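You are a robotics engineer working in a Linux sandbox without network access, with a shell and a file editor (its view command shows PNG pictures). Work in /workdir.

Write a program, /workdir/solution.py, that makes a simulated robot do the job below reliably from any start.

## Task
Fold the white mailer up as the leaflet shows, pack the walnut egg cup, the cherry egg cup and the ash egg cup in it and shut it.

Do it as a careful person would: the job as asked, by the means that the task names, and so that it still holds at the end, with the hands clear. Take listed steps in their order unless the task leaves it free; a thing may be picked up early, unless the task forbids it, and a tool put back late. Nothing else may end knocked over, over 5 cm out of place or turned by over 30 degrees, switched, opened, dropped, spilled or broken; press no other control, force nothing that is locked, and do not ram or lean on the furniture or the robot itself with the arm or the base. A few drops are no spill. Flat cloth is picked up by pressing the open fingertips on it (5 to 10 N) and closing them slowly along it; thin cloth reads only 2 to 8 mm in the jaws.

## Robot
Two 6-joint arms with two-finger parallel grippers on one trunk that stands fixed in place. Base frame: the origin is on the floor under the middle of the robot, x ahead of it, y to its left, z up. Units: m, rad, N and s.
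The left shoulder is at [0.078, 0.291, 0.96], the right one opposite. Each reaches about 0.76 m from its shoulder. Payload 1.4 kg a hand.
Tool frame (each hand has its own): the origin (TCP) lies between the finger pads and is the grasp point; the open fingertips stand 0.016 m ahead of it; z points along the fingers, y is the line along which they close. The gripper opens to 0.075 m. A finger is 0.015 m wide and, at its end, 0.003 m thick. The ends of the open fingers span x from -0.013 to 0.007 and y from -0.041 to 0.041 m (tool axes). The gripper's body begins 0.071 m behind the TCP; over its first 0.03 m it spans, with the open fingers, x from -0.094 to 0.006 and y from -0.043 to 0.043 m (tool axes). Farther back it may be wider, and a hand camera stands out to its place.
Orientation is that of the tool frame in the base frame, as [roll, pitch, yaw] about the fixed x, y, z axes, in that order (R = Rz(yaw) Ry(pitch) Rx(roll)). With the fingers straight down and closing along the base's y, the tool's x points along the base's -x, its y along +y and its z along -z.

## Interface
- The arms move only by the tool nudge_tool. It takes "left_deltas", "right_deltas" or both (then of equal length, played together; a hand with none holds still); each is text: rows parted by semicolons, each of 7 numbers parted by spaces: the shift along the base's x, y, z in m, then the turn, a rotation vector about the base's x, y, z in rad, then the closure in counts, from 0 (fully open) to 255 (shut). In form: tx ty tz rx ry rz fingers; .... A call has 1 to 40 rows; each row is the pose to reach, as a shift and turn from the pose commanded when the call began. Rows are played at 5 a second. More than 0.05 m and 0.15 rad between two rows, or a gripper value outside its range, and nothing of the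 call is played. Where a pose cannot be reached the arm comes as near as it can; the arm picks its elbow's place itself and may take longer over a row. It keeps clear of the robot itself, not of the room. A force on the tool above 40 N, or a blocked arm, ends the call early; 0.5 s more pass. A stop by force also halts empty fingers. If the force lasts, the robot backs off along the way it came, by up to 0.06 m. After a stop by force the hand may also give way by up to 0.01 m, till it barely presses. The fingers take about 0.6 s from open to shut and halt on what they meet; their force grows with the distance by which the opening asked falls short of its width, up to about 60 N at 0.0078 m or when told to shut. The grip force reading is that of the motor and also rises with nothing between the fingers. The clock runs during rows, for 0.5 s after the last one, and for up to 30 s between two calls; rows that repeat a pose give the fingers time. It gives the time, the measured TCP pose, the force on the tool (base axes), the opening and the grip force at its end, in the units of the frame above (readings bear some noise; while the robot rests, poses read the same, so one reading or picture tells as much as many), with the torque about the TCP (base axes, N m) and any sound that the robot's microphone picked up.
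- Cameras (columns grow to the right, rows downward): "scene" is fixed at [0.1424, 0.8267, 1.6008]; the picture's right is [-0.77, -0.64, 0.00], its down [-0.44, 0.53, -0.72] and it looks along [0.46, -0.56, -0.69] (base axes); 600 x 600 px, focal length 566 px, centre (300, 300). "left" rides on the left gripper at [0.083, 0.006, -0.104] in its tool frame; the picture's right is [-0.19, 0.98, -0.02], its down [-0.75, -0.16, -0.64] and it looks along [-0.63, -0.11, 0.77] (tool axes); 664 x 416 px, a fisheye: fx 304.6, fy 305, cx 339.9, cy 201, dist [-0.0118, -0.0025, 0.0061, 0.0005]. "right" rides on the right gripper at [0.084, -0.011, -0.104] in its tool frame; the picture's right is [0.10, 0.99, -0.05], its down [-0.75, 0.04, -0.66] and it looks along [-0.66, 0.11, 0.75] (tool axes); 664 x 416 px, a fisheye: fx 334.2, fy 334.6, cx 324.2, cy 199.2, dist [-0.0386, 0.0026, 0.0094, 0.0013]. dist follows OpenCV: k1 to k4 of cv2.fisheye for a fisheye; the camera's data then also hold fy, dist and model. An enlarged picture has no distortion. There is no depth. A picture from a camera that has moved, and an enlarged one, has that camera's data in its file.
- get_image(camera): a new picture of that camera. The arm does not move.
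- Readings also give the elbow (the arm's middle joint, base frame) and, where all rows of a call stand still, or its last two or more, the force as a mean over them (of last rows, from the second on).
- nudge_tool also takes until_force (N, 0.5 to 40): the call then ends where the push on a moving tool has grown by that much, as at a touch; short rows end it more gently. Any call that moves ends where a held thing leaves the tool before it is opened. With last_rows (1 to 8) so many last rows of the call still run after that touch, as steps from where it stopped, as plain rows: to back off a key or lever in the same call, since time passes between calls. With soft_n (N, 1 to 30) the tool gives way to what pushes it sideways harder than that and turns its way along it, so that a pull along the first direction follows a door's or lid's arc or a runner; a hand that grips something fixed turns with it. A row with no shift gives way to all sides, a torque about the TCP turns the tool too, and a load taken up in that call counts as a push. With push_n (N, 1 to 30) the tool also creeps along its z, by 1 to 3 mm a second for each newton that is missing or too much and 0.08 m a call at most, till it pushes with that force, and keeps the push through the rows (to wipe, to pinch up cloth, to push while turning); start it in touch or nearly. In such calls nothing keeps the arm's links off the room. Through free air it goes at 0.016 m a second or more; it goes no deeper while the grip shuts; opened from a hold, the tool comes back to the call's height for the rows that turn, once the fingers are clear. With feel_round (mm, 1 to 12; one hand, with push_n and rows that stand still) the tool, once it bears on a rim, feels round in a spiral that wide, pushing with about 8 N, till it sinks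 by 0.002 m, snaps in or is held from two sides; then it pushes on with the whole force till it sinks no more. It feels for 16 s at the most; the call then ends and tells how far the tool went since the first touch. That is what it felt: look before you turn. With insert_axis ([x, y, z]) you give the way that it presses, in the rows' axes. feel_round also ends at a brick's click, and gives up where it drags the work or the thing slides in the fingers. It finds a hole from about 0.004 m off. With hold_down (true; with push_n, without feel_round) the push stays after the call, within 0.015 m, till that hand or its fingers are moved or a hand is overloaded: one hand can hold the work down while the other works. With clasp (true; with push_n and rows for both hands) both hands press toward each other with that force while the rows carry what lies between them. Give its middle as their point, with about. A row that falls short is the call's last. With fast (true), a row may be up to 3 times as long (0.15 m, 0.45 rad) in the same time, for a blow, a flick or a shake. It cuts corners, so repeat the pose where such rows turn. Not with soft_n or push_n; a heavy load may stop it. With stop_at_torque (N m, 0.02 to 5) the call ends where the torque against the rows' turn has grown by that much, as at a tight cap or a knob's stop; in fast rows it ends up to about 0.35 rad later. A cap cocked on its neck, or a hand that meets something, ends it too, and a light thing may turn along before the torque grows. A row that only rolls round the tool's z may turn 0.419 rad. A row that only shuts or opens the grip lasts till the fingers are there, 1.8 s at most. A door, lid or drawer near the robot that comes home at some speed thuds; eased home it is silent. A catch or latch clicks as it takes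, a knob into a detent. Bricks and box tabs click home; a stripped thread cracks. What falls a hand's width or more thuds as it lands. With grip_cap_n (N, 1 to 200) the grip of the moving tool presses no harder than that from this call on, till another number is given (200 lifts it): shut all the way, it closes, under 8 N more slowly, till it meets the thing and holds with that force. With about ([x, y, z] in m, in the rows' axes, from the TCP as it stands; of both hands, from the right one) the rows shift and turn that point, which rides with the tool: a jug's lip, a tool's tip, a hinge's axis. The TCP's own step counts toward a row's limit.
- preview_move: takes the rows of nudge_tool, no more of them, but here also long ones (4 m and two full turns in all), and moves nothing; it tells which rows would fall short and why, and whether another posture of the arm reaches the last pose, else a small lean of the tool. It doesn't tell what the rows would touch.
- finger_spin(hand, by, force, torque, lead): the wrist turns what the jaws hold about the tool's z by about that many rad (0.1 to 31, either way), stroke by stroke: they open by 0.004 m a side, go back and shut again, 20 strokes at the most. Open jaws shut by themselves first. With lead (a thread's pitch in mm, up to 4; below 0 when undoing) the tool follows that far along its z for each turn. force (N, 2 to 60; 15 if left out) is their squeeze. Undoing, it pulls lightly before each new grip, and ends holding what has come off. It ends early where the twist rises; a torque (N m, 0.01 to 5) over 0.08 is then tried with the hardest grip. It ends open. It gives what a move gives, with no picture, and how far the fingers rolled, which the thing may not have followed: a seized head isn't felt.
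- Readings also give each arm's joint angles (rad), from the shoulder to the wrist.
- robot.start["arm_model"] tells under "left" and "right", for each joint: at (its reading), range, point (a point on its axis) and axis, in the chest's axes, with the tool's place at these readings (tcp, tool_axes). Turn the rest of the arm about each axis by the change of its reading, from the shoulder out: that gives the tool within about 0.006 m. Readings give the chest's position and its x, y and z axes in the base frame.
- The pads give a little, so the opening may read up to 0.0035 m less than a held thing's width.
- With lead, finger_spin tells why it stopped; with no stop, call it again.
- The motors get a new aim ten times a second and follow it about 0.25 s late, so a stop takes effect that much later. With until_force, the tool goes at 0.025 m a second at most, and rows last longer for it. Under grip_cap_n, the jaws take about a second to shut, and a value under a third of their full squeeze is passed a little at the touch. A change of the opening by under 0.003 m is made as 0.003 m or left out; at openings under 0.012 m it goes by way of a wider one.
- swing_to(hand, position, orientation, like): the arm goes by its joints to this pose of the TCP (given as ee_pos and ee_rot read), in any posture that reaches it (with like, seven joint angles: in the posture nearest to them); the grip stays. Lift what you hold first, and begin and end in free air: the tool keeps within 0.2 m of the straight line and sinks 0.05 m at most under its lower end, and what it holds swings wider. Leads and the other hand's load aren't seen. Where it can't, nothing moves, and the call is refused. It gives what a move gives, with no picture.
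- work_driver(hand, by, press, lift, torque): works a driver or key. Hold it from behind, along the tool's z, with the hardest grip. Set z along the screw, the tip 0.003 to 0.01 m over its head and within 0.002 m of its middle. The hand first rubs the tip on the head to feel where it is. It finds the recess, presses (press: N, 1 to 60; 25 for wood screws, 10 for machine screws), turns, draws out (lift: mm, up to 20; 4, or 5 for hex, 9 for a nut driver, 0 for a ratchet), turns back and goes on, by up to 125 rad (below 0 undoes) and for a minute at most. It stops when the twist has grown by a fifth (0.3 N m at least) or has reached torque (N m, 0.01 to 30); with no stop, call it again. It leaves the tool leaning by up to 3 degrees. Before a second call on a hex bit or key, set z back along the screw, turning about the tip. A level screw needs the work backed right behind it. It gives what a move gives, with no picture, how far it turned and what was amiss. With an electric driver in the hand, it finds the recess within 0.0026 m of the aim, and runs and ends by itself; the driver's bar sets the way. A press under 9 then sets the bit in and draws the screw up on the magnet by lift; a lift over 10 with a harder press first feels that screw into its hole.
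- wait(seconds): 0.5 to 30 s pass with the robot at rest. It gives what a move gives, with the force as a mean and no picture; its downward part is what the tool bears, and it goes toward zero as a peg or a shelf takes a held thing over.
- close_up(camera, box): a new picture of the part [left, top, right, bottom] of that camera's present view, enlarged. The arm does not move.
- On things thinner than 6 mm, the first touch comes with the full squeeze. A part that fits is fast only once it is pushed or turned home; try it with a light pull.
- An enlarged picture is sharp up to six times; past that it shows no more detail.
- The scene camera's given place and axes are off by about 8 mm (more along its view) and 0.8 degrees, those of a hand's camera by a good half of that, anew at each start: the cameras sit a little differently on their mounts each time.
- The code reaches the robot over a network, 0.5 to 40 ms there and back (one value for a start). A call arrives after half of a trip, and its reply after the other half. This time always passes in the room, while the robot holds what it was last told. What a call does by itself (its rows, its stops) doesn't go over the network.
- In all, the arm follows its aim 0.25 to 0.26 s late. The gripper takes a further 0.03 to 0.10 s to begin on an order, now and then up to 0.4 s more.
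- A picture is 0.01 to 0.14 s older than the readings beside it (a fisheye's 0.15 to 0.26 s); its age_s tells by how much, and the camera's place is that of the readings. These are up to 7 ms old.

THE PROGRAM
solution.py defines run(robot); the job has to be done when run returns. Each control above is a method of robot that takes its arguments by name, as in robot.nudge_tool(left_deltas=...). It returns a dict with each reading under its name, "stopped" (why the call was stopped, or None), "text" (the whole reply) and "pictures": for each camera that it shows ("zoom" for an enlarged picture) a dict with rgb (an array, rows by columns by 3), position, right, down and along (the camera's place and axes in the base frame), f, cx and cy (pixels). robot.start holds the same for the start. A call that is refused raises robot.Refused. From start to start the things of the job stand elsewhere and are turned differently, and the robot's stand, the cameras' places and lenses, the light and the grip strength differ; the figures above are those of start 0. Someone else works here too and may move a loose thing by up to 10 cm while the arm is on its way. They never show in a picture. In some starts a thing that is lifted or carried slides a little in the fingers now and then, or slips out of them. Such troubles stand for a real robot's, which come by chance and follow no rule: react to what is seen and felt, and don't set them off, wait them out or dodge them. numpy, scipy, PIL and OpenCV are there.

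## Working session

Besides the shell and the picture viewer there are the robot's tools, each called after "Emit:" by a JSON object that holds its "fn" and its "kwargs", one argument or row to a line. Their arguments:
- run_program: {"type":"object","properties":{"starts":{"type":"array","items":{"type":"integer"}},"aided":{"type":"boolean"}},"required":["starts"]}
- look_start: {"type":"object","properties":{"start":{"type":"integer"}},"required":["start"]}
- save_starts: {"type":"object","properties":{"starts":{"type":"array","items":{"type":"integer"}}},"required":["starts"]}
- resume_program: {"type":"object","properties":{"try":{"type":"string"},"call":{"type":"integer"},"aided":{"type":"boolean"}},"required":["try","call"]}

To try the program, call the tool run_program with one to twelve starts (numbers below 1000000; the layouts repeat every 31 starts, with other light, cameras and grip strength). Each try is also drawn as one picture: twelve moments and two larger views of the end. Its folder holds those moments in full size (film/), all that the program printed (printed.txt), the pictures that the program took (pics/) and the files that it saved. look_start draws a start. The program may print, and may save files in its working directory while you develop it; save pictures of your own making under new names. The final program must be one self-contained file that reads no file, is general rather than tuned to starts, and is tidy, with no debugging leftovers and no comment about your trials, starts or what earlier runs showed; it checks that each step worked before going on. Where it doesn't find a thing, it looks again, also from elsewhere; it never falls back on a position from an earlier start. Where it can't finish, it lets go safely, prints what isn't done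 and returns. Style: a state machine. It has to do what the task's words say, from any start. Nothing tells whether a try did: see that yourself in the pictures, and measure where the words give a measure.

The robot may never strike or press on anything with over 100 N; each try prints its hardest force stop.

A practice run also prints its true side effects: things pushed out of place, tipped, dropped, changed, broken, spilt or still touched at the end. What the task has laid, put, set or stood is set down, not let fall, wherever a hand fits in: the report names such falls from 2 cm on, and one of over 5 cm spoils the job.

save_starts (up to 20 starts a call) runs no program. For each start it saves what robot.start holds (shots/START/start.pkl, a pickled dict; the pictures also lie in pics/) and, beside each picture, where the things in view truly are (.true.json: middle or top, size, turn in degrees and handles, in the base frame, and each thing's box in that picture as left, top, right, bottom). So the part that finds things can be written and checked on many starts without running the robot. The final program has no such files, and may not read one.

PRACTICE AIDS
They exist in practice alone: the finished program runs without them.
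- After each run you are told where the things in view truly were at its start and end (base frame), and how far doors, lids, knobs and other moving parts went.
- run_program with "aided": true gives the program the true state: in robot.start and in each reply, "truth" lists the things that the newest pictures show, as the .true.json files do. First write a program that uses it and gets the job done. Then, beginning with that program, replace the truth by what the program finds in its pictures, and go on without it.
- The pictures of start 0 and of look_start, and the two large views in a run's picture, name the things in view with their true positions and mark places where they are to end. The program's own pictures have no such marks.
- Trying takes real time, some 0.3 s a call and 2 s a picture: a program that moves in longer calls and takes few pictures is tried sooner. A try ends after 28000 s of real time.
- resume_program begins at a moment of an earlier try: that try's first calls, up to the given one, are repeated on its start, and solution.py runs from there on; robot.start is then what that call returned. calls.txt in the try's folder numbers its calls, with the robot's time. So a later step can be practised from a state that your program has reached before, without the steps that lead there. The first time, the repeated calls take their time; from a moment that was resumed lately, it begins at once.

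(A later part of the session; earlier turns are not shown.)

```bash
cd /workdir && cat src/50_rig.py src/70_job.py
```

```text
# ---------------------------------------------------------------- the robot

class Trouble(Exception):
    """A step did not work out."""


Way = namedtuple("Way", "pose gap force pace", defaults=(0.0, (0, 0, 0), 8.0))


class Belief:
    """A Kalman filter over the arms' errors, the scene camera's error and the mailer's place (x, y, z, yaw)."""
    PARTS = {"left": slice(0, 54), "right": slice(54, 108), "scene": slice(108, 114), "mailer": slice(114, 118)}
    PASSING = np.array([0.004, 0.002, 0.002, 0.004, 0.004, 0.004])

    def __init__(self):
        def twists(shift, angle):
            return [shift] * 3 + [angle] * 3
        arm = [0.044] * 6 + list(self.PASSING) + twists(5.5, 0.011) + twists(1.1, 0.005) * 5 + twists(1.5, 0.006)
        self.mean = np.zeros(118)
        self.cover = np.diag(np.square(arm * 2 + twists(14, 0.014) + [30, 30, 10, 0.05]))

    def __getitem__(self, part):
        return self.mean[self.PARTS[part]]

    def frame(self):
        return pose(self["mailer"][:3], rotvec(Z * self["mailer"][3]))

    def put(self, frame):
        self["mailer"][:] = [*frame[:3, 3], np.arctan2(frame[1, 0], frame[0, 0])]

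    def loosen(self, shift, degrees):
        part = self.PARTS["mailer"]
        self.cover[part, part] += np.diag([shift, shift, 0, np.radians(degrees)]) ** 2

    def travelled(self, side, distance):
        """An arm's passing errors are forgotten as its joints move."""
        index = self.PARTS[side].start + np.arange(6, 12)
        kept = np.exp(-distance / 0.3)
        self.mean[index] *= kept
        self.cover[index] *= kept
        self.cover[:, index] *= kept
        self.cover[index, index] += (1 - kept ** 2) * self.PASSING ** 2

    def expect(self, camera, sensitivity, pivot):
        """How the state moves a camera against the mailer, and the spread of that motion."""
        model = np.zeros((6, len(self.mean)))
        model[:, self.PARTS[camera]] = sensitivity
        model[:, self.PARTS["mailer"]] = -lever(np.eye(3), self["mailer"][:3], pivot)[:, [0, 1, 2, 5]]
        rocking = lever(np.eye(3), self["mailer"][:3], pivot) * [0.5, 0.5, 0.5, 0.004, 0.004, 0.002]
        return model, model @ self.cover @ model.T + rocking @ rocking.T

    def update(self, model, spread, step, cover):
        gain = self.cover @ model.T @ np.linalg.inv(spread)
        self.mean += gain @ step
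        self.cover -= gain @ (spread - cover) @ gain.T
        self.cover = (self.cover + self.cover.T) / 2


class Arm:
    """One arm's readings, its last command and its calibrated kinematics."""
    STIFFNESS = np.array([80, 80, 80, 10, 10, 10]) * 1000.0
    FRICTION = np.array([0.0025, 0.0055, 0.004, 0.0035, 0.004, 0.004])

    def __init__(self, start, side):
        self.side = side
        self.nominal = self.chain = Chain(start, side)
        self.take(start)
        self.mount = invert(self.read) @ View(start["pictures"][side]).given
        self.sent, self.aim, self.seen_at = self.read, self.q, self.q
        self.sag, self.drag, self.push = np.zeros(6), np.zeros(6), np.zeros(3)
        self.gap, self.lost = OPEN, False

    def take(self, reply):
        turned = Rotation.from_euler("xyz", reply[self.side + "_ee_rot"]).as_matrix()
        self.read = pose(np.array(reply[self.side + "_ee_pos"]) * 1000, turned)
        self.joints = list(reply[self.side + "_joint angles"])
        self.q = np.array(self.joints)[Chain.JOINTS]
        self.opening = reply[self.side + "_opening"] * 1000
        self.force = np.array(reply[self.side + "_contact_force"])

    def lose_track(self, pushing):
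        """A call was cut short: the command is guessed from where the arm stands."""
        self.aim, self.push, self.lost = self.q, self.push * pushing, True
        self.sent = self.nominal.forward(self.q + self.give(self.q, self.push))[0]

    def tool(self):
        return self.chain.forward(self.q)[0]

    def aimed(self):
        return self.chain.forward(self.aim)[0]

    def balls(self):
        return self.chain.balls(self.q, self.opening)

    def give(self, q, push):
        """How far the soft joints yield while the fingertips push with a force."""
        tool, jacobian, _ = self.chain.forward(q)
        return jacobian.T @ np.r_[push, np.cross(tool[:3, :3] @ TIP, push)] / self.STIFFNESS

    def rows(self, ways):
        """Joint angles, gap and fingertip force, five times a second, on straight lines through the ways."""
        rows, q, last, push = [], self.aim, self.aimed(), self.push
        for way in ways:
            step, more = difference(way.pose, last), np.array(way.force) - push
            size = np.linalg.norm(step[:3]) + 3 * np.linalg.norm(more)
            count = int(np.ceil(max(size / way.pace, np.linalg.norm(step[3:]) / min(0.1, way.pace / 70), 1)))
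            for k in range(1, count + 1):
                q, miss = self.chain.inverse(moved(last, step * k / count), q)
                if miss > 6:
                    raise Trouble(f"the {self.side} arm can't reach")
                rows.append((q, way.gap, push + more * k / count))
            last, push = way.pose, np.array(way.force, float)
        return rows

    def order(self, rows):
        """The rows as text, allowing for the joints' give, friction and sag."""
        lines, origin, last = [], self.sent, self.sent
        for q, self.gap, self.push in rows:
            load = self.give(q, self.push)
            self.drag = np.clip(self.drag + (q - self.aim) / 2, -self.FRICTION, self.FRICTION)
            self.aim = q
            step = difference(self.nominal.forward(np.clip(q + load + self.drag + self.sag, *self.chain.limits.T))[0], last)
            last = moved(last, step / max(1, np.linalg.norm(step[:3]) / 49, np.linalg.norm(step[3:]) / 0.145))
            step = difference(last, origin) * [0.001, 0.001, 0.001, 1, 1, 1]
            lines.append(" ".join(f"{v:.5f}" for v in step) + f" {int(round(255 * (1 - self.gap / OPEN)))}")
        self.sent = last
        return ";".join(lines)


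class Rig:
    """Moves the arms, takes pictures and keeps track of the mailer."""

    def __init__(self, robot):
        self.robot = robot
        self.arms = {side: Arm(robot.start, side) for side in SIDES}
        self.belief = Belief()
        self.mailer = None
        self.doubt = dict.fromkeys(NAMES[1:], 0.3)
        self.things = np.zeros((0, 4))
        self.heard = ""
        self.first_pictures = robot.start["pictures"]
        self.random = np.random.default_rng(1)
        self.holding = {}
        self.caution = 45.0

    def play(self, rows, **options):
        """Plays rows for one or both arms; tells whether they all ran."""
        count = max(map(len, rows.values()))
        for first in range(0, count, 40):
            orders = {side + "_deltas": self.arms[side].order((part + part[-1:] * count)[first:min(first + 40, count)])
                      for side, part in rows.items()}
            reply = self.note(self.robot.nudge_tool(**orders, **options))
            for side in rows:
                if reply["stopped"] or side + " hand out of reach" in reply["text"]:
                    self.arms[side].lose_track(pushing=not reply["stopped"])
            if reply["stopped"] or "hand out of reach" in reply["text"]:
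                return False
        return True

    def note(self, reply):
        self.heard += reply["text"]
        for arm in self.arms.values():
            arm.take(reply)
        return reply

    def regain_track(self, side):
        """In free air: commands an absolute pose, so that the arm's command is known again."""
        arm = self.arms[side]
        try:
            self.note(self.robot.swing_to(hand=side, position=list(arm.sent[:3, 3] / 1000), like=arm.joints,
                                          orientation=list(Rotation.from_matrix(arm.sent[:3, :3]).as_euler("xyz"))))
            arm.lost = False
        except self.robot.Refused:
            pass

    def move(self, side, *ways, **options):
        return self.play({side: self.arms[side].rows(ways)}, **options)

    def settle(self, side, within=1.2):
        """In free air: learns the arm's sag until it rests where it is aimed."""
        arm = self.arms[side]
        for _ in range(3):
            if np.linalg.norm(apply(arm.tool(), TIP) - apply(arm.aimed(), TIP)) < within:
                break
            arm.sag = np.clip(arm.sag + arm.aim - arm.q, -0.04, 0.04)
            self.play({side: [(arm.aim, arm.gap, arm.push)]})

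    def view(self, camera, picture=None):
        """A new picture, with the camera put where it is believed to be."""
        view = View(picture or self.robot.get_image(camera=camera)["pictures"][camera])
        if camera == "scene":
            where = moved(view.given, self.belief["scene"])
        else:
            arm = self.arms[camera]
            self.belief.travelled(camera, np.linalg.norm(arm.q - arm.seen_at))
            arm.seen_at = arm.q
            self.recalibrate()
            where = arm.tool() @ arm.mount
        view.put(where, np.vstack([arm.balls() for arm in self.arms.values()]))
        return view

    def recalibrate(self):
        for side, arm in self.arms.items():
            arm.chain = arm.nominal.adjusted(self.belief[side].reshape(9, 6))

    def fit(self, camera, view):
        """Finds the mailer in a view and learns from it; gives the fit, or None."""
        if camera == "scene":
            pivot, sensitivity = view.camera[:3, 3], np.eye(6)
        else:
            arm = self.arms[camera]
            pivot, sensitivity = arm.tool()[:3, 3], arm.chain.sensitivity(arm.q)
        model, spread = self.belief.expect(camera, sensitivity, pivot)
        fit = Fit(view, self.mailer, pivot, spread, self.doubt)
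        if not fit.solve():
            view.camera = fit.first_camera
            return None
        self.belief.update(model, spread, fit.step, fit.cover[:6, :6])
        self.recalibrate()
        view.camera = self.belief.frame() @ invert(fit.mailer.frame) @ view.camera
        self.mailer = Mailer(self.belief.frame(), fit.mailer.angles)
        self.doubt = dict(zip(NAMES[1:], np.maximum(np.degrees(np.sqrt(np.diag(fit.cover)[6:])), 0.3)))
        return fit

    def look(self, camera):
        return self.fit(camera, self.view(camera))

    def expect(self, angles, doubt):
        self.mailer = self.mailer.folded(angles)
        self.doubt.update(dict.fromkeys(angles, doubt))

    def rests_at(self, frame, shift, degrees):
        """The mailer has been moved along the table to about this frame."""
        self.belief.put(pose([*frame[:2, 3], self.mailer.frame[2, 3]], frame[:3, :3]))
        self.belief.loosen(shift, degrees)
        self.mailer = Mailer(self.belief.frame(), self.mailer.angles)

    def elbow_room(self, balls):
        """How far an arm stays from the robot's platform."""
        return (np.hypot(np.maximum(balls[:, 0] - 165, 0), np.maximum(balls[:, 2] - 900, 0)) - balls[:, 3]).min()

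    def room(self, balls):
        """How far an arm stays from the table, the robot's platform and the things around."""
        body = balls[balls[:, 3] > 9]
        gap = (body[:, 2] - body[:, 3]).min() - self.mailer.frame[2, 3]
        return min(gap, self.elbow_room(balls), ball_gap(balls, self.things))

    def route(self, side, goal, gap):
        """Rows through free air to the joint angles goal."""
        arm = self.arms[side]
        other = self.arms[OTHER[side]].balls()

        def clearance(q):
            balls = arm.chain.balls(q, max(gap, arm.gap))
            return min(self.room(balls), (balls[:, 2] - balls[:, 3]).min() - self.mailer.frame[2, 3] - 5,
                       ball_gap(balls, other) - 8, self.mailer.gap(balls))

        def line(a, b):
            count = int(np.ceil(max(np.abs(b - a) @ [17, 15, 13, 9, 7, 5] / 1.4, np.abs(b - a).max() / 0.1, 1)))
            return [a + (b - a) * (k + 1) / count for k in range(count)]

        def lifted(q, height, outward):
            tool = arm.chain.forward(q)[0]
            return arm.chain.inverse(shifted(tool, [-0.2 * height, -SIGN[side] * outward, height]), q, 0.05)[0]

        need = min(22, clearance(arm.aim) - 2, clearance(goal) - 2)
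        detours = sorted(itertools.product((0, 50, 110, 180), (0, 80, 180), repeat=2), key=sum)
        for a, b, c, d in detours:
            stops = [arm.aim, lifted(arm.aim, a, b), lifted(goal, c, d), goal]
            path = [q for p, n in zip(stops, stops[1:]) if n is goal or np.abs(n - p).max() > 1e-3 for q in line(p, n)]
            if all(clearance(q) > need for q in path[2::4] + path):
                return [(q, gap, np.zeros(3)) for q in path]
        raise Trouble(f"no free way for the {side} arm")

    def travel(self, side, goal, gap):
        for _ in range(2):
            if self.play({side: self.route(side, goal, gap)}):
                if self.arms[side].lost:
                    self.regain_track(side)
                return
        raise Trouble(f"the {side} arm was stopped on its way")

    def posture(self, side, tool, margin=0.06):
        """Joint angles for a tool pose, well inside the arm's range, or None."""
        arm = self.arms[side]
        near = arm.nominal.guess(tool)
        if np.abs(near - np.clip(near, *arm.chain.limits.T)).max() > 0.2:
            return None
        q, miss = arm.chain.inverse(tool, near, margin)
        return q if miss < 0.5 and q[2] > 0.62 else None


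# ---------------------------------------------------------------- the job

class Job(Hands):

    def calibrate_mount(self, side):
        """Finds the hand camera's true place from its own fingertips, seen against the blank."""
        arm = self.arms[side]
        tips = np.array([[6, s * (OPEN / 2 + 0.8), 16] for s in (-1, 1)])

        def worth(view, q):
            eye = view.camera[:3, 3]
            around = view.project(apply(arm.chain.forward(q)[0], tips))[:, None] + np.mgrid[-50:51:20, -50:51:20].reshape(2, -1).T
            return np.isfinite(cast(self.mailer.placements(), eye, view.rays(around.reshape(-1, 2))).min(0)).mean() \
                - 0.01 * np.linalg.norm(q - arm.q)

        for _ in range(4):
            self.vantage(side, apply(self.mailer.frame, 60 * Y), worth, (230, 300))
            view = self.view(side)
            pixels = [find_fingertip(view, p) for p in apply(arm.tool(), tips)]
            if all(p is not None for p in pixels):
                fit = least_squares(lambda d: (view.project(apply(arm.tool(), tips - d)) - pixels).ravel(), np.zeros(3))
                if np.abs(fit.fun).max() < 2.5 and np.linalg.norm(fit.x) < 32:
                    arm.mount = shifted(arm.mount, fit.x)
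                    view.camera = arm.tool() @ arm.mount
                    return view
        raise Trouble(f"the {side} camera doesn't show the fingertips")

    def calibrate(self, side):
        arm = self.arms[side]
        self.park(OTHER[side])
        good = bool(self.fit(side, self.calibrate_mount(side)))

        def worth(view, q):
            spread = self.belief.expect(side, arm.chain.sensitivity(q), arm.chain.forward(q)[0][:3, 3])[1]
            return np.linalg.slogdet(spread)[1] + min(len(Outline(view, self.mailer).index), 330) / 15

        for _ in range(9):
            self.vantage(side, apply(self.mailer.frame, 20 * Y), worth)
            good += bool(self.look(side))
            if good == 5:
                return
        raise Trouble(f"the {side} camera doesn't show the mailer")
```

```bash
cd /workdir && cat src/60_hands.py
```

```text
# ---------------------------------------------------------------- what the hands can do

Key = namedtuple("Key", "way mailer touching")
Plan = namedtuple("Plan", "margin option q swept")


def leaning(toward, degrees, camera):
    """Tool axes with the fingers down, the hand leaning toward one side and its camera on another."""
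    return turn(np.cross(Z, unit(toward)), degrees) @ axes(-Z, camera)


def attitude(side, toward, lean, camera):
    """The same in the mailer's axes, for either side: bearings count from outward (0) by the front (90)."""
    outward, sense = X * SIGN[side], -SIGN[side]
    return leaning(turn(Z, sense * toward) @ outward, lean, turn(Z, sense * camera) @ outward)


def tip_at(point, r, tip=TIP):
    return pose(point - r @ tip, r)


def moving(crease):
    return [name for name, carried in zip(NAMES, CARRIED[crease]) if carried]


def backed(mailer, name, spot, r):
    """The shut hand (axes r) with its tip behind a spot of a panel, moved off until it just touches; and how far."""
    placed = mailer.placement(name)
    tool = tip_at(apply(placed, [spot[0], spot[1], 0]), r)
    skin = apply(invert(placed) @ tool, FINGER_SKIN)
    under = panel_at(skin)
    depth = skin[(under >= 0) & CARRIED[name][under], 2].max(initial=0)
    return shifted(tool, -depth * placed[:3, 2]), depth


class Hands(Rig):
    ENOUGH = 8.0

    def rate(self, side, keys, option=None):
        """How much room an arm has all through a motion; None if it can't make it."""
        arm, margin, swept, first = self.arms[side], 99.0, [], None
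        for way, mailer, touching in keys:
            q = self.posture(side, way.pose)
            if q is None:
                return None
            loaded = q + arm.give(q, np.array(way.force, float))
            if (loaded < arm.chain.limits[:, 0]).any() or (loaded > arm.chain.limits[:, 1]).any():
                return None
            first = q if first is None else first
            balls = arm.chain.balls(q, way.gap)
            margin = min(margin, self.room(balls) - 4, mailer.gap(balls, touching))
            margin = min(margin, self.elbow_room(arm.nominal.balls(loaded, way.gap)))
            swept.append(balls)
        return Plan(margin, option, first, np.vstack(swept))

    def plans(self, side, motion, options, others=None, count=1):
        """The first options under which a motion has room enough, else the roomiest."""
        found = []
        for option in options:
            plan = self.rate(side, motion(*option), option)
            if plan and others is not None:
                plan = plan._replace(margin=min(plan.margin, ball_gap(plan.swept, others) - 10))
            found += [plan] if plan else []
            if sum(p.margin >= self.ENOUGH for p in found) >= count:
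                break
        return sorted(found, key=lambda p: -min(p.margin, self.ENOUGH))[:count]

    def park(self, side):
        self.let_go(side)
        spot = [290, -SIGN[side] * 520, self.mailer.frame[2, 3] + 230]
        self.travel(side, self.posture(side, pose(spot, leaning(-X, 15, -X))), self.arms[side].gap)

    def vantage(self, side, target, worth, ranges=(190, 330)):
        """Takes a hand to where worth(view, q) is highest among random views of a target."""
        arm, best = self.arms[side], None
        other = self.arms[OTHER[side]].balls()
        view = View(self.first_pictures[side])
        for _ in range(150):
            lean, roll = self.random.uniform(0, 360, 2)
            r = leaning(turn(Z, lean) @ X, self.random.uniform(0, 60), turn(Z, roll) @ X)
            sight = r @ arm.mount[:3, :3] @ unit([self.random.uniform(-0.3, 0.3), -0.25, 1])
            tool = tip_at(target - self.random.uniform(*ranges) * sight, r, arm.mount[:3, 3])
            q = self.posture(side, tool) if tool[2, 3] > self.mailer.frame[2, 3] + 50 + self.caution else None
            if q is None:
                continue
            balls = arm.chain.balls(q, OPEN)
            if min(self.room(balls), self.mailer.gap(balls), ball_gap(balls, other) - 10) > 15 + self.caution:
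                view.put(tool @ arm.mount, np.vstack([balls, other]))
                value = worth(view, q)
                best = (value, q) if best is None or value > best[0] else best
        if best is None:
            raise Trouble(f"the {side} hand finds no place to look from")
        self.travel(side, best[1], OPEN)

    def pressing(self, side, spot, toward, lean, camera, force=18):
        """The shut fingertips pressing on a spot of the flat card."""
        r = attitude(side, toward, lean, camera)
        corner = TIP + X * 6 * np.clip(-8 * r[2, 0], -1, 1)
        tool = self.mailer.frame @ tip_at([*spot, CARD], r, corner)
        return [Way(shifted(tool, Z * 70), pace=25), Way(shifted(tool, Z * 10), pace=15), Way(tool, pace=5),
                Way(tool, force=-Z * force)]

    def press_options(self, spots):
        return [(spot, toward, lean, camera) for lean in (25, 38, 12) for spot in spots
                for toward in (30, 0, 65, -30) for camera in (90, 45, 0, 135, 180)]

    def hold(self, side, plan):
        self.let_go(side)
        self.travel(side, plan.q, 0)
        ways = self.pressing(side, *plan.option)
        self.move(side, *ways[:2])
        self.settle(side, 2.5)
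        self.move(side, *ways[2:])
        self.holding[side] = plan.option

    def let_go(self, side):
        if self.holding.pop(side, None):
            arm = self.arms[side]
            self.move(side, Way(arm.tool()), Way(shifted(arm.tool(), Z * 15)), Way(shifted(arm.tool(), Z * 70), pace=20))

    def team(self, side, motion, options, spots):
        """Plans a motion for one hand, has the other press the card down, and takes the first to its start."""
        helper, best = OTHER[side], None
        for work in self.plans(side, motion, options, count=4):
            states = [key.mailer for key in motion(*work.option)]

            def press(*option):
                ways = self.pressing(helper, *option)
                return [Key(ways[0], states[0], ())] + [Key(ways[-1], state, ()) for state in states[::-2]]

            kept = [self.holding[helper]] if helper in self.holding and self.holding[helper][0] in spots else []
            for held in self.plans(helper, press, kept + self.press_options(spots), work.swept):
                if best is None or min(work.margin, held.margin) > best[0]:
                    best = min(work.margin, held.margin), work, held
            if best and best[0] >= min(self.ENOUGH, work.margin):
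                break
        if best is None or best[0] < -4:
            raise Trouble("the arms have no room for a fold")
        _, work, held = best
        self.let_go(side)
        if self.holding.get(helper) != held.option:
            if ball_gap(self.arms[side].balls(), held.swept) < 25:
                self.park(side)
            self.hold(helper, held)
        self.travel(side, work.q, motion(*work.option)[0].way.gap)
        self.settle(side)
        return work.option

    def alone(self, side, motion, options):
        """Plans a motion for one hand and takes it to its start."""
        plans = self.plans(side, motion, options)
        if not plans or plans[0].margin < -4:
            raise Trouble(f"the {side} arm has no room")
        self.let_go(side)
        if ball_gap(self.arms[OTHER[side]].balls(), plans[0].swept) < 25:
            self.park(OTHER[side])
        self.travel(side, plans[0].q, motion(*plans[0].option)[0].way.gap)
        self.settle(side)
        return plans[0].option

    def follow(self, side, keys):
        return self.move(side, *(key.way for key in keys))

    def dragging(self, frames, spot, roll, tilt):
        """Both open fingertips press on the card and slide it through the frames."""
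        toward = turn(Z, roll) @ X
        grip = tip_at([*spot, CARD], leaning(toward, tilt, toward), TIP + X * 6 * np.sign(tilt))
        start = self.mailer.frame @ grip
        ways = [Way(shifted(start, Z * 60), OPEN, pace=25), Way(shifted(start, Z * 8), OPEN, pace=15), Way(start, OPEN, pace=4)]
        return [Key(way, self.mailer, ()) for way in ways] + \
            [Key(Way(frame @ grip, OPEN, -9 * Z), Mailer(frame, self.mailer.angles), ()) for frame in [self.mailer.frame, *frames]]

    def drag(self, side, frames, spots):
        arm = self.arms[side]
        options = [(spot, roll, tilt) for tilt in (0, 20, -20) for spot in spots for roll in range(0, 360, 30)]
        keys = self.dragging(frames, *self.alone(side, lambda *option: self.dragging(frames, *option), options))
        self.follow(side, keys[:4])
        grip = invert(self.mailer.frame) @ arm.tool()
        self.follow(side, keys[4:])
        for _ in range(2):
            lag = difference(frames[-1] @ grip, arm.tool()) * [1, 1, 0, 0, 0, 1]
            if np.linalg.norm(lag[:3]) > 3 or abs(lag[5]) > 0.02:
                self.move(side, Way(moved(arm.aimed(), lag), OPEN, -9 * Z))
        self.rests_at(arm.tool() @ invert(grip), 8, 4)
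        self.move(side, Way(arm.tool(), OPEN, -9 * Z), Way(arm.tool(), OPEN), Way(shifted(arm.tool(), Z * 15), OPEN),
                  Way(shifted(arm.tool(), Z * 90), OPEN, pace=20))

    def forking(self, x, toward, tilt, lean, goal):
        """One open finger reaches under the overhanging front wall and folds it up."""
        r = turn(X, lean) @ leaning(toward * X, tilt, toward * X)
        corner = TIP + [6 * np.sign(tilt), -OPEN / 2 * np.sign(r[1, 1]), 0]
        frame, panel, down = self.mailer.frame, PANELS["front"], turn(X, lean) @ -Z

        def key(angle, push=0.0, off=(0, 0, 0), pace=4):
            out = turn(panel.axis, angle) @ panel.out
            point = panel.at + x * X + WALL * out + 9 * (down if angle < 90 - lean else -out) + off
            force = -push * out + np.cross(panel.axis, out) * 1.2 * (angle > 0 and not np.any(off))
            return Key(Way(frame @ tip_at(point, r, corner), OPEN, frame[:3, :3] @ force, pace),
                       self.mailer.folded({"front": angle}), moving("front"))

        return [key(0, off=[0, -10, 40], pace=15), key(0, off=[0, -10, 0], pace=8), key(0, 3), key(15, 3), key(30, 2), key(45, 1),
                key(65), key(90), key(goal), key(70, off=[0, -3, 3]), key(70, off=[0, -6, 50], pace=12)]

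    def pinching(self, name, states, spot, heading, flip, reach=45):
        """The jaws pass round a panel (fingers along heading in its plane), shut, and lead it through the states."""
        along = turn(Z, heading) @ X
        grip = tip_at([*spot, CARD / 2], axes(along, flip * np.cross(Z, along)))
        tool = states[0].placement(name) @ grip
        ways = [Way(tool @ pose(-reach * Z), 30, pace=15), Way(tool, 30), Way(tool, 14)]
        return [Key(way, states[0], [name]) for way in ways] + \
            [Key(Way(state.placement(name) @ grip), state, [name]) for state in states]

    def unpinch(self, side, reach=45):
        tool = self.arms[side].tool()
        self.move(side, Way(tool), Way(tool, 14), Way(tool, 30), Way(tool @ pose(-reach * Z), 30))

    def sweeping(self, crease, spot, angles, first, last):
        """The shut fingers push a panel round its crease, while the hand turns from one attitude to another."""
        keys = []
        for share, angle in zip(np.linspace(0, 1, len(angles)), angles):
            state = self.mailer.folded({crease: angle})
            r = self.mailer.frame[:3, :3] @ rotvec(share * logrot(last @ first.T)) @ first
            keys.append(Key(Way(backed(state, crease, spot, r)[0], pace=6), state, [crease]))
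        return [Key(Way(keys[0].way.pose @ pose(-65 * Z), pace=15), self.mailer, ())] + keys
```

```bash
cd /workdir && cat dev/dbg.py mk.sh res.sh dev/dry.py dev/lib.py; for f in dev/x1.py dev/x2.py dev/x3.py dev/x4.py tmp/search.py tmp/s6.py; do echo "#### $f"; cat $f; done
```

```text
# ---- development harness
import pickle, time, os, builtins, traceback
np.set_printoptions(precision=1, suppress=True, linewidth=200)
_out = open("out.txt", "w")
def say(*a): builtins.print(*a, file=_out, flush=True)
LONG = {"front": "front wall", "back": "back wall", "lid": "lid", "tuck": "tuck flap"}
for _s in SIDES: LONG.update({_s + " front ear": _s + " front ear", _s + " back ear": _s + " back ear", _s + " outer": _s + " outer wall", _s + " top": _s + " wall top", _s + " inner": _s + " inner wall", _s + " wing": _s + " lid wing"})
def short(n): return n if " " not in n else "".join(w[0] for w in n.split())
class Spy:
    def __init__(self, robot):
        self.r, self.start, self.Refused, self.n, self.last, self.truth, self.age = robot, robot.start, robot.Refused, 0, robot.start, {}, {}
        self.moved = 0
    def note(self, r):
        for t in r.get("truth") or []:
            n = t["name"].replace("white mailer ", ""); self.truth[n] = t; self.age[n] = self.n
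    def __getattr__(self, name):
        def call(**kw):
            r = getattr(self.r, name)(**kw); self.n += 1; self.last = r; self.note(r); self.moved = self.moved if name in ("get_image", "close_up") else self.n
            odd = [l[-170:] for l in r["text"].split("\n") if any(w in l for w in ("reach", "sound", "heard", "click", "thud", "stopped", "blocked"))]
            if odd: say("   !!", self.n, *odd)
            return r
        return call
def tell(g, tag="", side=None):
    r = g.robot; m = r.truth.get("white mailer"); f = g.mailer.frame; s = ""
    if side:
        a = g.arms[side]; s = f"{side[0]} tip={apply(invert(f) @ a.tool(), TIP)} aim={apply(invert(f) @ a.aimed(), TIP)} F={(f[:3,:3].T @ a.force).round(0)} o={a.opening:.0f} "
    if m: s += f"box={(np.array(m['centre']) * 1000).round().astype(int)},{m['yaw']:.0f},{m['tilt']} "
    if not side: s += f"est={f[:3,3]},{g.mailer.yaw():.1f} "
    for n in NAMES[1:]:
        t = r.truth.get(LONG[n]); fresh = t is not None and r.age[LONG[n]] >= r.moved; e = g.mailer.angles[n]
        key = (round(t['now']) if fresh else None, None if side else round(e))
        old = g.__dict__.setdefault("told", {}).get(n, (0, 0))
        if any(k is not None and abs(k - o) > 1 for k, o in zip(key, old)) or (fresh and not side and abs(t['now'] - e) > 3):
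            s += f" {short(n)}=" + (f"{t['now']:.0f}" if fresh else "?") + ("" if side else f"/{e:.0f}" + (f"~{g.doubt[n]:.0f}" if g.doubt[n] > 2 else ""))
            g.told[n] = tuple(o if k is None else k for k, o in zip(key, old))
    say(f"[{r.n}] {tag} {s}")
def overlay(view, mailer, name):
    im = cv2.resize(view.rgb[:, :, ::-1].astype(np.uint8), None, fx=1, fy=1)
    o = Outline(view, mailer)
    for p, w in zip(o.pixel, o.found()):
        cv2.circle(im, tuple(np.round(p * 8).astype(int)), 6, (0, 200, 0) if w > .4 else (0, 0, 255), -1, cv2.LINE_AA, 3)
    cv2.imwrite(name + ".jpg", im, [cv2.IMWRITE_JPEG_QUALITY, 92])
_fit = Rig.fit
def _spy_fit(self, camera, view):
    name = f"v{self.robot.n:03d}{camera[0]}"
    pickle.dump(dict(camera=camera, view={k: (v.astype(np.uint8) if k == "rgb" else v) for k, v in view.__dict__.items() if k != "pale"}, state=freeze(self), truth=self.robot.truth, age={k: self.robot.n - v for k, v in self.robot.age.items()}), open(name + ".pkl", "wb"))
    if CHEAT: cheat(self)
    t0 = time.time(); fit = _fit(self, camera, view)
    overlay(view, self.mailer, name)
    tell(self, f"look {camera[0]} " + (f"{fit.found.mean():.2f}x{len(fit.found)}" if fit else "FAILED") + f" {time.time()-t0:.1f}s")
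    return fit
Rig.fit = _spy_fit
def freeze(g):
    d = {k: v for k, v in g.__dict__.items() if k not in ("robot", "arms", "belief", "mailer", "heard")}
    d["first_pictures"] = {c: {**p, "rgb": np.shape(p["rgb"])} for c, p in g.first_pictures.items()}
    return dict(rest=d, mean=g.belief.mean, cover=g.belief.cover, angles=g.mailer.angles,
                arms={s: {k: v for k, v in a.__dict__.items() if k not in ("chain", "nominal")} for s, a in g.arms.items()},
                chains={s: a.nominal.__dict__ for s, a in g.arms.items()})
def thaw(cls, robot, d):
    g = cls.__new__(cls); g.__dict__.update(d["rest"]); g.robot, g.heard, g.belief, g.arms = robot, "", Belief(), {}
    g.belief.mean, g.belief.cover = d["mean"].copy(), d["cover"].copy(); g.mailer = Mailer(g.belief.frame(), d["angles"])
    for s in SIDES:
        a = g.arms[s] = Arm.__new__(Arm); a.lost = False; a.__dict__.update(d["arms"][s]); a.nominal = Chain.__new__(Chain); a.nominal.__dict__.update(d["chains"][s])
    g.recalibrate()
    g.first_pictures = {c: {**p, "rgb": np.zeros(p["rgb"], np.uint8)} for c, p in g.first_pictures.items()}
    return g
def mark(g, tag):
    pickle.dump(freeze(g), open(f"state_{g.robot.n}.pkl", "wb")); say(f"=== MARK {tag} call {g.robot.n}")
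def zoom(g, radius=190, height=50):
    v = View(g.first_pictures["scene"]); v.camera = moved(v.given, g.belief["scene"]); p = g.mailer.frame[:3, 3] + Z * height
    c = v.project(p); h = v.focal[0] * radius / np.linalg.norm(p - v.camera[:3, 3]); c = np.clip(c, h, 600 - h)
    pic = g.robot.close_up(camera="scene", box=[int(c[0] - h), int(c[1] - h), int(c[0] + h), int(c[1] + h)])["pictures"]["zoom"]
    cv2.imwrite(f"z{g.robot.n:03d}.jpg", np.asarray(pic["rgb"])[:, :, ::-1])
    return pic

_plans = Hands.plans
def _spy_plans(self, side, motion, options, others=None, count=1):
    t0 = time.time(); r = _plans(self, side, motion, options, others, count)
    if VERBOSE: say("     plan", side[0], [(round(p.margin), tuple(o for o in p.option if not isinstance(o, np.ndarray))) for p in r[:2]], f"{time.time()-t0:.1f}s")
    return r
Hands.plans = _spy_plans
VERBOSE = True
CHEAT = False
def stepwise(g, side, keys, tag="", first=0):
    for i, k in enumerate(keys):
        if i < first: continue
        g.move(side, *([kk.way for kk in keys[:i + 1]] if i == first else [k.way])); tell(g, f"{tag}{i}", side)
def run(robot):
    spy = Spy(robot)
    if RESUME:
        import base64, zlib
        g = thaw(Job, spy, pickle.loads(zlib.decompress(base64.b64decode(RESUME[1])))); spy.n = RESUME[0]
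    else:
        g = Job(spy)
    spy.note(robot.start)
    try:
        experiment(g)
    except Exception:
        say(traceback.format_exc()[-700:])
    if g.mailer: mark(g, "end")
def begin(g):
    m = g.robot.truth["white mailer"]
    g.belief.put(pose(np.array(m["centre"]) * 1000 + [10, -15, 3], turn(Z, m["yaw"] + 2))); g.mailer = Mailer(g.belief.frame())
    f = pose(np.array(m["centre"]) * 1000)
    g.things = np.array([[*apply(f, [x, s * y, z]), 40] for s in (-1, 1) for y in (205, 260, 320, 380) for x, z in ((235, 0), (270, 70), (305, 140), (340, 220))])
    for s in SIDES:
        g.calibrate(s); say("mount", g.arms[s].mount[:3, 3])
    g.caution = 0
    mark(g, "calibrated")

def cheat(g):
    r = g.robot
    g.expect({n: r.truth[LONG[n]]["now"] for n in NAMES[1:] if LONG[n] in r.truth and r.age[LONG[n]] >= r.moved}, 1.0)
def peek(g, side, radius=200):
    g.belief.loosen(3, 2); pic = zoom(g, radius); v = g.view(side); cheat(g); g.fit(side, v); cheat(g)
def ang(g, *names):
    """true angles of some creases, by zooming on them until they are listed"""
    out = []
    for n in names:
        r = g.robot
        if r.age.get(LONG[n], -9) < r.moved:
            v = View(g.first_pictures["scene"]); v.camera = moved(v.given, g.belief["scene"])
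            c = v.project(apply(g.mailer.placement(n), [*PANELS[n].outline.mean(0), 0]))
            r.close_up(camera="scene", box=[int(c[0] - 14), int(c[1] - 14), int(c[0] + 14), int(c[1] + 14)])
        for cam in SIDES:
            if r.age.get(LONG[n], -9) < r.moved: r.get_image(camera=cam)
        out.append(f"{short(n)}={r.truth[LONG[n]]['now']:.0f}" if r.age.get(LONG[n], -9) >= r.moved else short(n) + "=?")
    return " ".join(out)
def cups_as_things(g):
    g.things = np.array([[*np.array(t["centre"]) * 1000, 28] for n, t in g.robot.truth.items() if n.endswith("egg cup") and "centre" in t] + [[0, 0, 0, 1]])
def why(g, side, keys, others=None):
    arm = g.arms[side]; out = []
    for way, m, t in keys:
        q = arm.nominal.guess(way.pose); lim = arm.nominal.limits
        sl = np.minimum(q - lim[:, 0], lim[:, 1] - q); sl[2] = min(sl[2], q[2] - .6); p = g.posture(side, way.pose)
        if p is None: out.append(f"j{sl.argmin()}:{np.degrees(sl.min()):.0f}!"); continue
        b = arm.chain.balls(p, way.gap); body = b[b[:, 3] > 9]
        v = dict(table=(body[:, 2] - body[:, 3]).min() - g.mailer.frame[2, 3], plat=g.elbow_room(b), things=ball_gap(b, g.things), card=m.gap(b, t), arm=ball_gap(b, others) if others is not None else 99)
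        n = min(v, key=v.get); out.append(f"{n} {v[n]:.0f}")
    return ", ".join(out)
def snap(g, side, name): cv2.imwrite(name + ".jpg", np.asarray(g.robot.get_image(camera=side)["pictures"][side]["rgb"])[:, :, ::-1])
def closeup(g, side, point, radius, name):
    v = g.view(side); p = apply(g.mailer.frame, point); c = v.project(p); h = v.focal[0] * radius / np.linalg.norm(p - v.camera[:3, 3])
    pic = g.robot.close_up(camera=side, box=[int(c[0] - 1.6 * h), int(c[1] - h), int(c[0] + 1.6 * h), int(c[1] + h)])["pictures"]["zoom"]
    cv2.imwrite(name + ".jpg", np.asarray(pic["rgb"])[:, :, ::-1], [cv2.IMWRITE_JPEG_QUALITY, 95])
#!/bin/bash
# ./mk.sh dev/eN.py [runs/X/state_N.pkl]  -> solution.py with the debug harness
cd /workdir; cat src/*.py dev/dbg.py "$1" > solution.py
if [ -n "$2" ]; then python3 -c "
import sys,base64,zlib,re
f=sys.argv[1]; print('RESUME = (%s, %r)'%(re.search(r'state_(\d+)',f)[1],base64.b64encode(zlib.compress(open(f,'rb').read())).decode()))" $2 >> solution.py; else echo "RESUME = None" >> solution.py; fi
python3 -m py_compile solution.py
#!/bin/bash
cd /workdir; d=$(./last.sh); cat $d/out.txt; python3 tmp/mont.py tmp/m.png ${2:-3} ${3:-0.7} $(ls $d/${1:-[yz]}*.jpg)
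"""kinematic dry run of solution.py (debug build, resumed state): catches planning errors without the simulator"""
import os, sys, pickle, base64, zlib
os.makedirs('/tmp/dry', exist_ok=True); os.chdir('/tmp/dry')
exec(compile(open('/workdir/solution.py').read(), '/workdir/solution.py', 'exec'))
class Fake:
    class Refused(Exception): pass
    def __init__(s):
        g = thaw(Job, None, pickle.loads(zlib.decompress(base64.b64decode(RESUME[1])))); s.a = g.arms; s.p = g.first_pictures; s.start = s.reply()
    def reply(s):
        r = dict(text="", stopped=None, pictures={**s.p, "zoom": s.p["scene"]})
        for n, a in s.a.items():
            t = a.nominal.forward(a.q)[0]
            r.update({n + "_ee_pos": t[:3, 3] / 1000, n + "_ee_rot": Rotation.from_matrix(t[:3, :3]).as_euler("xyz"), n + "_joint angles": np.insert(a.q, 2, 0), n + "_opening": max(a.gap, 1) / 1000, n + "_contact_force": np.zeros(3), n + "_grasp_force": 0})
        return r
    def nudge_tool(s, **k):
        for n, a in s.a.items():
            if n + "_deltas" in k: a.q, a.gap = G.arms[n].aim, G.arms[n].gap
        return s.reply()
    def __getattr__(s, n): return lambda **k: s.reply()
_thaw = thaw
def thaw(*a):
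    global G; G = _thaw(*a); return G
Rig.fit = lambda *a, **k: True
ang = zoom = peek = overlay = tell = lambda *a, **k: ""
run(Fake()); print(open('out.txt').read()[-int(sys.argv[1] if len(sys.argv) > 1 else 2500):])
"""offline access to the modules in src/"""
import sys, json, pickle, glob, os, re
for _f in sorted(glob.glob('/workdir/src/*.py')):
    exec(compile(open(_f).read(), _f, 'exec'))
np.set_printoptions(precision=2, suppress=True, linewidth=200)
def picture(f):
    f = f.replace('.png', '')
    c = json.load(open(f + '.json'))
    c['rgb'] = cv2.imread(f + '.png')[:, :, ::-1].copy()
    return c
def reading(r, s): return pose(np.array(r[s + '_ee_pos']) * 1000, Rotation.from_euler('xyz', r[s + '_ee_rot']).as_matrix())
def draw(view, mailer, scale=1, reach=3):
    im = cv2.resize(view.rgb[:, :, ::-1].astype(np.uint8), None, fx=scale, fy=scale, interpolation=cv2.INTER_CUBIC)
    o = Outline(view, mailer)
    if len(o.index):
        d, w = o.measure(reach)
        for p, dd, ww in zip(o.pixel, d, w):
            cv2.circle(im, tuple(np.round(((p + .5) * scale - .5) * 8).astype(int)), 8, (0, 200, 0) if ww > .5 and abs(dd) < 1.5 else (0, 0, 255), -1, cv2.LINE_AA, 3)
    return im
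def grid(ims, cols, out='/workdir/tmp/m.png'):
    h = max(i.shape[0] for i in ims); w = max(i.shape[1] for i in ims)
    rows = -(-len(ims) // cols)
    m = np.zeros((rows * h, cols * w, 3), np.uint8)
    for k, i in enumerate(ims):
        m[k // cols * h:k // cols * h + i.shape[0], k % cols * w:k % cols * w + i.shape[1]] = i
    cv2.imwrite(out, m)
def load_state(f):
    src = open('/workdir/dev/dbg.py').read(); ns = globals()
    exec(src[src.index('def thaw('):src.index('def mark(')], ns)
    d = pickle.load(open(f, 'rb'))
    return ns['thaw'](Job, None, d.get('state', d))
#### dev/x1.py
CHEAT = True
def experiment(g):
    for side in SIDES:
      other = OTHER[side]; s = SIGN[other]
      def mo2(u,h,f): return g.pinching("front",[g.mailer, g.mailer.folded({"front": 76})],(s*u,-92),90+s*h,f*s)
      o2 = g.alone(other, mo2, [(u,h,f) for u in (45,) for h in (20,35,5) for f in (-1,1)])
      g.look(other); k2 = mo2(*o2); g.follow(other, k2); g.move(other, k2[-1].way._replace(force=-4*Z)); g.expect({"front": 76}, 3); tell(g, "held " + ang(g, "front"), other)
      for name, sv, options in (("front ear", -1, [((t, 30, c), (20, 32, 80)) for c in (10, 30) for t in (40, 20, 0) ]), ("back ear", 1, [((25, 52, 118), (75, 40, 95)), ((15, 42, 100), (40, 33, 95))])):
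        name = side + " " + name; wall = name.split()[1]
        mo = lambda a, b: g.sweeping(name, (130 * SIGN[side], sv * 72), np.linspace(g.mailer.angles[name] - 20, 155, 7), attitude(side, *a), attitude(side, *b))
        p = g.plans(side, mo, options, g.arms[other].balls())[0]; o = p.option; g.let_go(side)
        g.travel(side, p.q, 0); g.settle(side); g.belief.loosen(2, 1); g.look(side)
        keys = mo(*o)
        g.follow(side, keys[:2]); tell(g, "start", side)
        for i in (3, 5, 7):
            g.follow(side, keys[i - 1:i + 1]); tell(g, ang(g, name, wall), side)
        g.robot.wait(seconds=10); g.expect({name: 88}, 3)
        g.follow(side, keys[:3:-1]); g.move(side, Way(keys[4].way.pose @ pose(-70 * Z))); tell(g, "rest " + ang(g, name, wall), side); g.belief.loosen(2, 1); g.look(side)
      zoom(g)
      if side == "left": g.unpinch(other); g.park(other)
    mark(g, "ears")
#### dev/x2.py
VERBOSE = False
def trial(g, side, tilt, lean, gap, steps, spot=(-202.3, 0), out=-X, way=-1, names=("left outer wall", "left wall top", "left inner wall")):
    along = way * np.cross(out, Z)
    r = turn(np.cross(Z, out), lean) @ leaning(along, tilt, along)
    corner = TIP + [6 * np.sign(tilt), gap / 2 * np.sign(r[:, 1] @ out), 0]; edge = np.array([*spot, 0.]); a = g.arms[side]
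    W = lambda p, f, pace=4: Way(g.mailer.frame @ tip_at(p, r, corner), gap, g.mailer.frame[:3, :3] @ (f + 0 * Z), pace)
    def at():
        p = apply(invert(g.mailer.frame) @ a.tool(), corner) - edge; return f"({-p@out:.1f},{p[2]:.1f},F{(g.mailer.frame[:3,:3].T@a.force)@out:.0f})"
    g.move(side, W(edge + 15 * out + 20 * Z, 0, 15)); g.settle(side); _fit(g, side, g.view(side))
    s = f"tilt {tilt} lean {lean} gap {gap}: "
    for d, h, down, push in steps:
        g.move(side, W(edge - d * out + h * Z, -push * out - down * Z))
        if h != 8: s += at() + "/".join(f"{g.robot.truth[n]['now']:.1f}" for n in names) + " "
    say(s)
    g.move(side, W(edge + 14 * Z, 0), W(edge + 12 * out + 20 * Z, 0, 10))

def experiment(g):
    motion = lambda *o: g.prising("back", (-128.6, 185), -X, 10, *o)
    o = g.team("left", motion, [(-1, 25, 7)], [(40, 30)])
    for push in (3, 5):
        steps = [(-6, 8, 0, 0), (-6, 1, 2, 0), (0, 1, 1, 2), (0, 1, 1, push), (0, 1, 0, push), (0, 4, 0, push), (0, 7, 0, push), (0, 12, 0, push), (0, 18, 0, push)]
        trial(g, "left", 25, 8, 40, steps, (-128.6, 190), names=("back wall", "left lid wing"))
        trial(g, "left", 35, 8, 40, steps, (-79, 250), names=("back wall", "left lid wing"))
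        trial(g, "left", 10, 8, 40, steps, (-143, 85), names=("back wall", "left back ear"))
#### dev/x3.py
CHEAT = True
def experiment(g):
    side, other = "left", "right"; s = SIGN[side]; a = g.arms[side]; ROLL = 11
    N = [side + " outer", side + " top", side + " inner"]
    def T(tag): say(g.robot.n, tag + f" o={a.opening:.1f} grip={g.robot.last[side + '_grasp_force']} " + " ".join(f"{g.robot.truth.get(LONG[n], dict(now=0))['now']:.1f}" for n in N), apply(invert(g.mailer.frame) @ a.tool(), TIP), a.force)
    g.unpinch(side); cheat(g); g.belief.loosen(8, 3); g.look(side)
    def W(w, z, lean, gap, f=(0,0), tilt=20):
        r = turn(Y, s * lean) @ attitude(side, 90, tilt, 90)
        corner = TIP + [6, -gap / 2 * np.sign(r[0, 1]) * s, 0]
        return Way(g.mailer.frame @ tip_at([s * w, -5, z], r, corner), gap, g.mailer.frame[:3, :3] @ [s * f[0], 0, f[1]], 5)
    held = g.mailer.frame @ tip_at([-s * 88.4, 0, 22], attitude(other, 90, 20, 90))
    g.move(other, Way(held, 24), Way(held, 0), Way(held, 0, -4 * Z)); grip = invert(g.mailer.frame) @ held
    P = [(235,80,55,0),(222,30,55,0),(183,32,55,0),(174,42,55,0),(158,60,45,10),(128,90,30,48),(88,96,30,48,(-.5,0)),(60,83,30,52,(-1,-1)),(48,57,30,54,(0,-1.5)),(59,29,15,36,(0,-1.5)),(70,18,0,23,(0,-2)),(73,6,0,21,(0,-2))]
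    mo = lambda: [Key(W(*p), g.mailer, NAMES) for p in P]
    say(why(g, side, mo(), g.arms[other].balls()))
    p = g.plans(side, mo, [()], g.arms[other].balls())[0]
    g.travel(side, p.q, 0); g.settle(side); g.belief.loosen(3, 2); g.look(side); k = mo()
    g.follow(side, k[:2])
    g.move(other, Way(g.mailer.rolled(side, ROLL).frame @ grip)); tell(g, "rolled", other)
    g.follow(side, k[2:4]); T("under")
    g.move(other, Way(g.mailer.frame @ grip), Way(g.mailer.frame @ grip, 0, -8 * Z)); T("down"); mark(g, "scooped")
    for i in (4, 7, 9, 11): g.follow(side, k[i:{4: 7, 7: 9, 9: 11, 11: 12}[i]]); T("wipe")
    t = a.tool(); mark(g, "rolled")
    for gap in (12, 8.5):
        g.move(side, *[Way(t, gap)] * 4); T(str(gap))
    g.move(side, *[Way(t, 0)] * 8, grip_cap_n=5); T("cap5")
    t = a.tool(); p = apply(t, TIP)
    for d in (-4, -8, -12, 0):
        g.move(side, Way(about(p, turn(g.mailer.frame[:3, 1], s * d)) @ t, 0, -3 * Z)); T(f"tilt {d}")
    g.move(side, Way(t, 24), Way(t @ pose(-80 * Z), 24), grip_cap_n=200); T("24"); g.unpinch(other, 60); tell(g, ang(g, "front", "back", "lid")); zoom(g); mark(g, "x")
#### dev/x4.py
CHEAT = True
def experiment(g):
    side, other = "left", "right"; s = SIGN[side]; a = g.arms[side]
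    N = [side + " outer", side + " top", side + " inner"]
    def T(tag): say(g.robot.n, tag + " " + " ".join(f"{g.robot.truth.get(LONG[n], dict(now=0))['now']:.1f}" for n in N), apply(invert(g.mailer.frame) @ a.tool(), TIP), a.force)
    g.expect(dict(zip(N, (90, 84, 95))), 1); g.park(other)
    def W(w, z, f=0):
        r = turn(Y, s * 45) @ attitude(side, 90, 15, 90)
        corner = np.array([0, -20 * np.sign(r[0, 1]) * s, 3])
        return Way(g.mailer.frame @ tip_at([s * w, 0, z], r, corner), 40, g.mailer.frame[:3, :3] @ [s * .35 * f, 0, -f], 6)
    mo = lambda: [Key(W(86, z), g.mailer, N) for z in (95, 57)]
    g.alone(side, mo, [()]); g.belief.loosen(6, 2); g.look(side)
    g.move(side, W(86, 57)); T("touch")
    for f in (3, 6, 9, 12, 16, 22):
        g.move(side, W(86, 57, f)); T(f"{f} N")
    g.move(side, W(86, 57), W(86, 95)); T("off"); g.park(side); zoom(g); mark(g, "tray")
#### tmp/search.py
import sys; sys.path.insert(0,'dev')
from lib import *
g=load_state('runs/025_start13/state_101.pkl'); g.things=np.zeros((0,4))
g.belief.mean[:108]=0; g.recalibrate()
POSES=[pose([x,0,740],turn(Z,-90)) for x in (350,430)]
def score(side,motion,angles,o,extra=None):
    worst=99
    for f in POSES:
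        g.mailer=Mailer(f,angles); arm=g.arms[side]
        keys=motion(*o)
        for way,m,t in keys:
            q=arm.nominal.guess(way.pose); lim=arm.nominal.limits
            slack=min((q-lim[:,0]).min(),(lim[:,1]-q).min(),q[2]-.6)
            b=arm.nominal.balls(q,way.gap)
            behind=(f[0,3]+220-b[:,0]-b[:,3])[b[:,2]-b[:,3]<1010].min()
            worst=min(worst,(slack-.08)*80,g.room(b)-4,m.gap(b,t),behind)
    return worst-(extra(keys,o) if extra else 0)
def search(side,motion,angles,lo,hi,extra=None,n=300,seeds=3,cap=16):
    rnd=np.random.default_rng(0); lo,hi=np.array(lo,float),np.array(hi,float)
    f=lambda o:score(side,motion,angles,o,extra)
    pop=sorted(((f(o),tuple(o)) for o in rnd.uniform(lo,hi,(n,len(lo)))),reverse=True)[:seeds]
    for v,o in pop:
        o=np.array(o)
        for k in range(250):
            c=np.clip(o+rnd.normal(size=len(o))*(hi-lo)*.08*(1-k/280),lo,hi); w=f(c)
            if w>v: v,o=w,c
        print(f"  {v:.1f} (room {score(side,motion,angles,o):.1f})",o.round().astype(int))
if __name__=='__main__':
  for name,sv in (("left front ear",-1),("left back ear",1)):
    print(name)
    spot=(-130,sv*76)
    mo=lambda *o:g.sweeping(name,spot,np.linspace(-15,150,7),attitude("left",*o[:3]),attitude("left",*o[3:]))
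    def extra(keys,o): return .7*max(-apply(invert(k.mailer.placement(name))@k.way.pose,TIP)[2]*w for k,w in zip(keys,(.3,.5,.8,1,1,1,1)))
    search("left",mo,{"front":82,"back":82,"left front ear":88},[-40,0,-20]*2,[140,55,200]*2,extra)
#### tmp/s6.py
import sys; sys.path.insert(0,'tmp')
from s2 import *
A={"front":88,"back":90,"lid":-20,**{s+" "+e:90 for s in SIDES for e in ("front ear","back ear","outer","top","inner")}}
def loose(keys,names): return [k._replace(touching=names) for k in keys]
for l0 in (-20,0):
 for y in (-80,0,80,160):
  S.POSES[:]=[pose([x,y,740],turn(Z,-90)) for x in (330,440)]
  res=[]
  for name,spot in (("left wing",(-113,188)),("tuck",(-58,256))):
    mo=lambda h,f:loose(g.pinching(name,[g.mailer,g.mailer.folded({"lid":-5})],spot,-h,f,35),[name,"lid"])
    for f in (1,-1):
      for h in range(-45,100,15): res.append((round(score("left",mo,A|{"lid":l0},(h,f))),name[-4:],h,f))
  print(l0,y,sorted(res,reverse=True)[:5])
```

```bash
cd /workdir && ls runs/044_start13 runs/044_start13/film | head -60; ls runs | tail -5
```

```text
runs/044_start13:
calls.txt
film
film.png
out.txt
pics
printed.txt
solution.py
state_314.pkl
v304l.jpg
v304l.pkl
z314.jpg

runs/044_start13/film:
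00_733s.png
01_733s.png
02_772s.png
03_772s.png
04_772s.png
05_772s.png
06_815s.png
07_815s.png
08_815s.png
09_815s.png
10_822s.png
11_822s.png
040_start13
041_start13
042_start13
043_start13
044_start13
```

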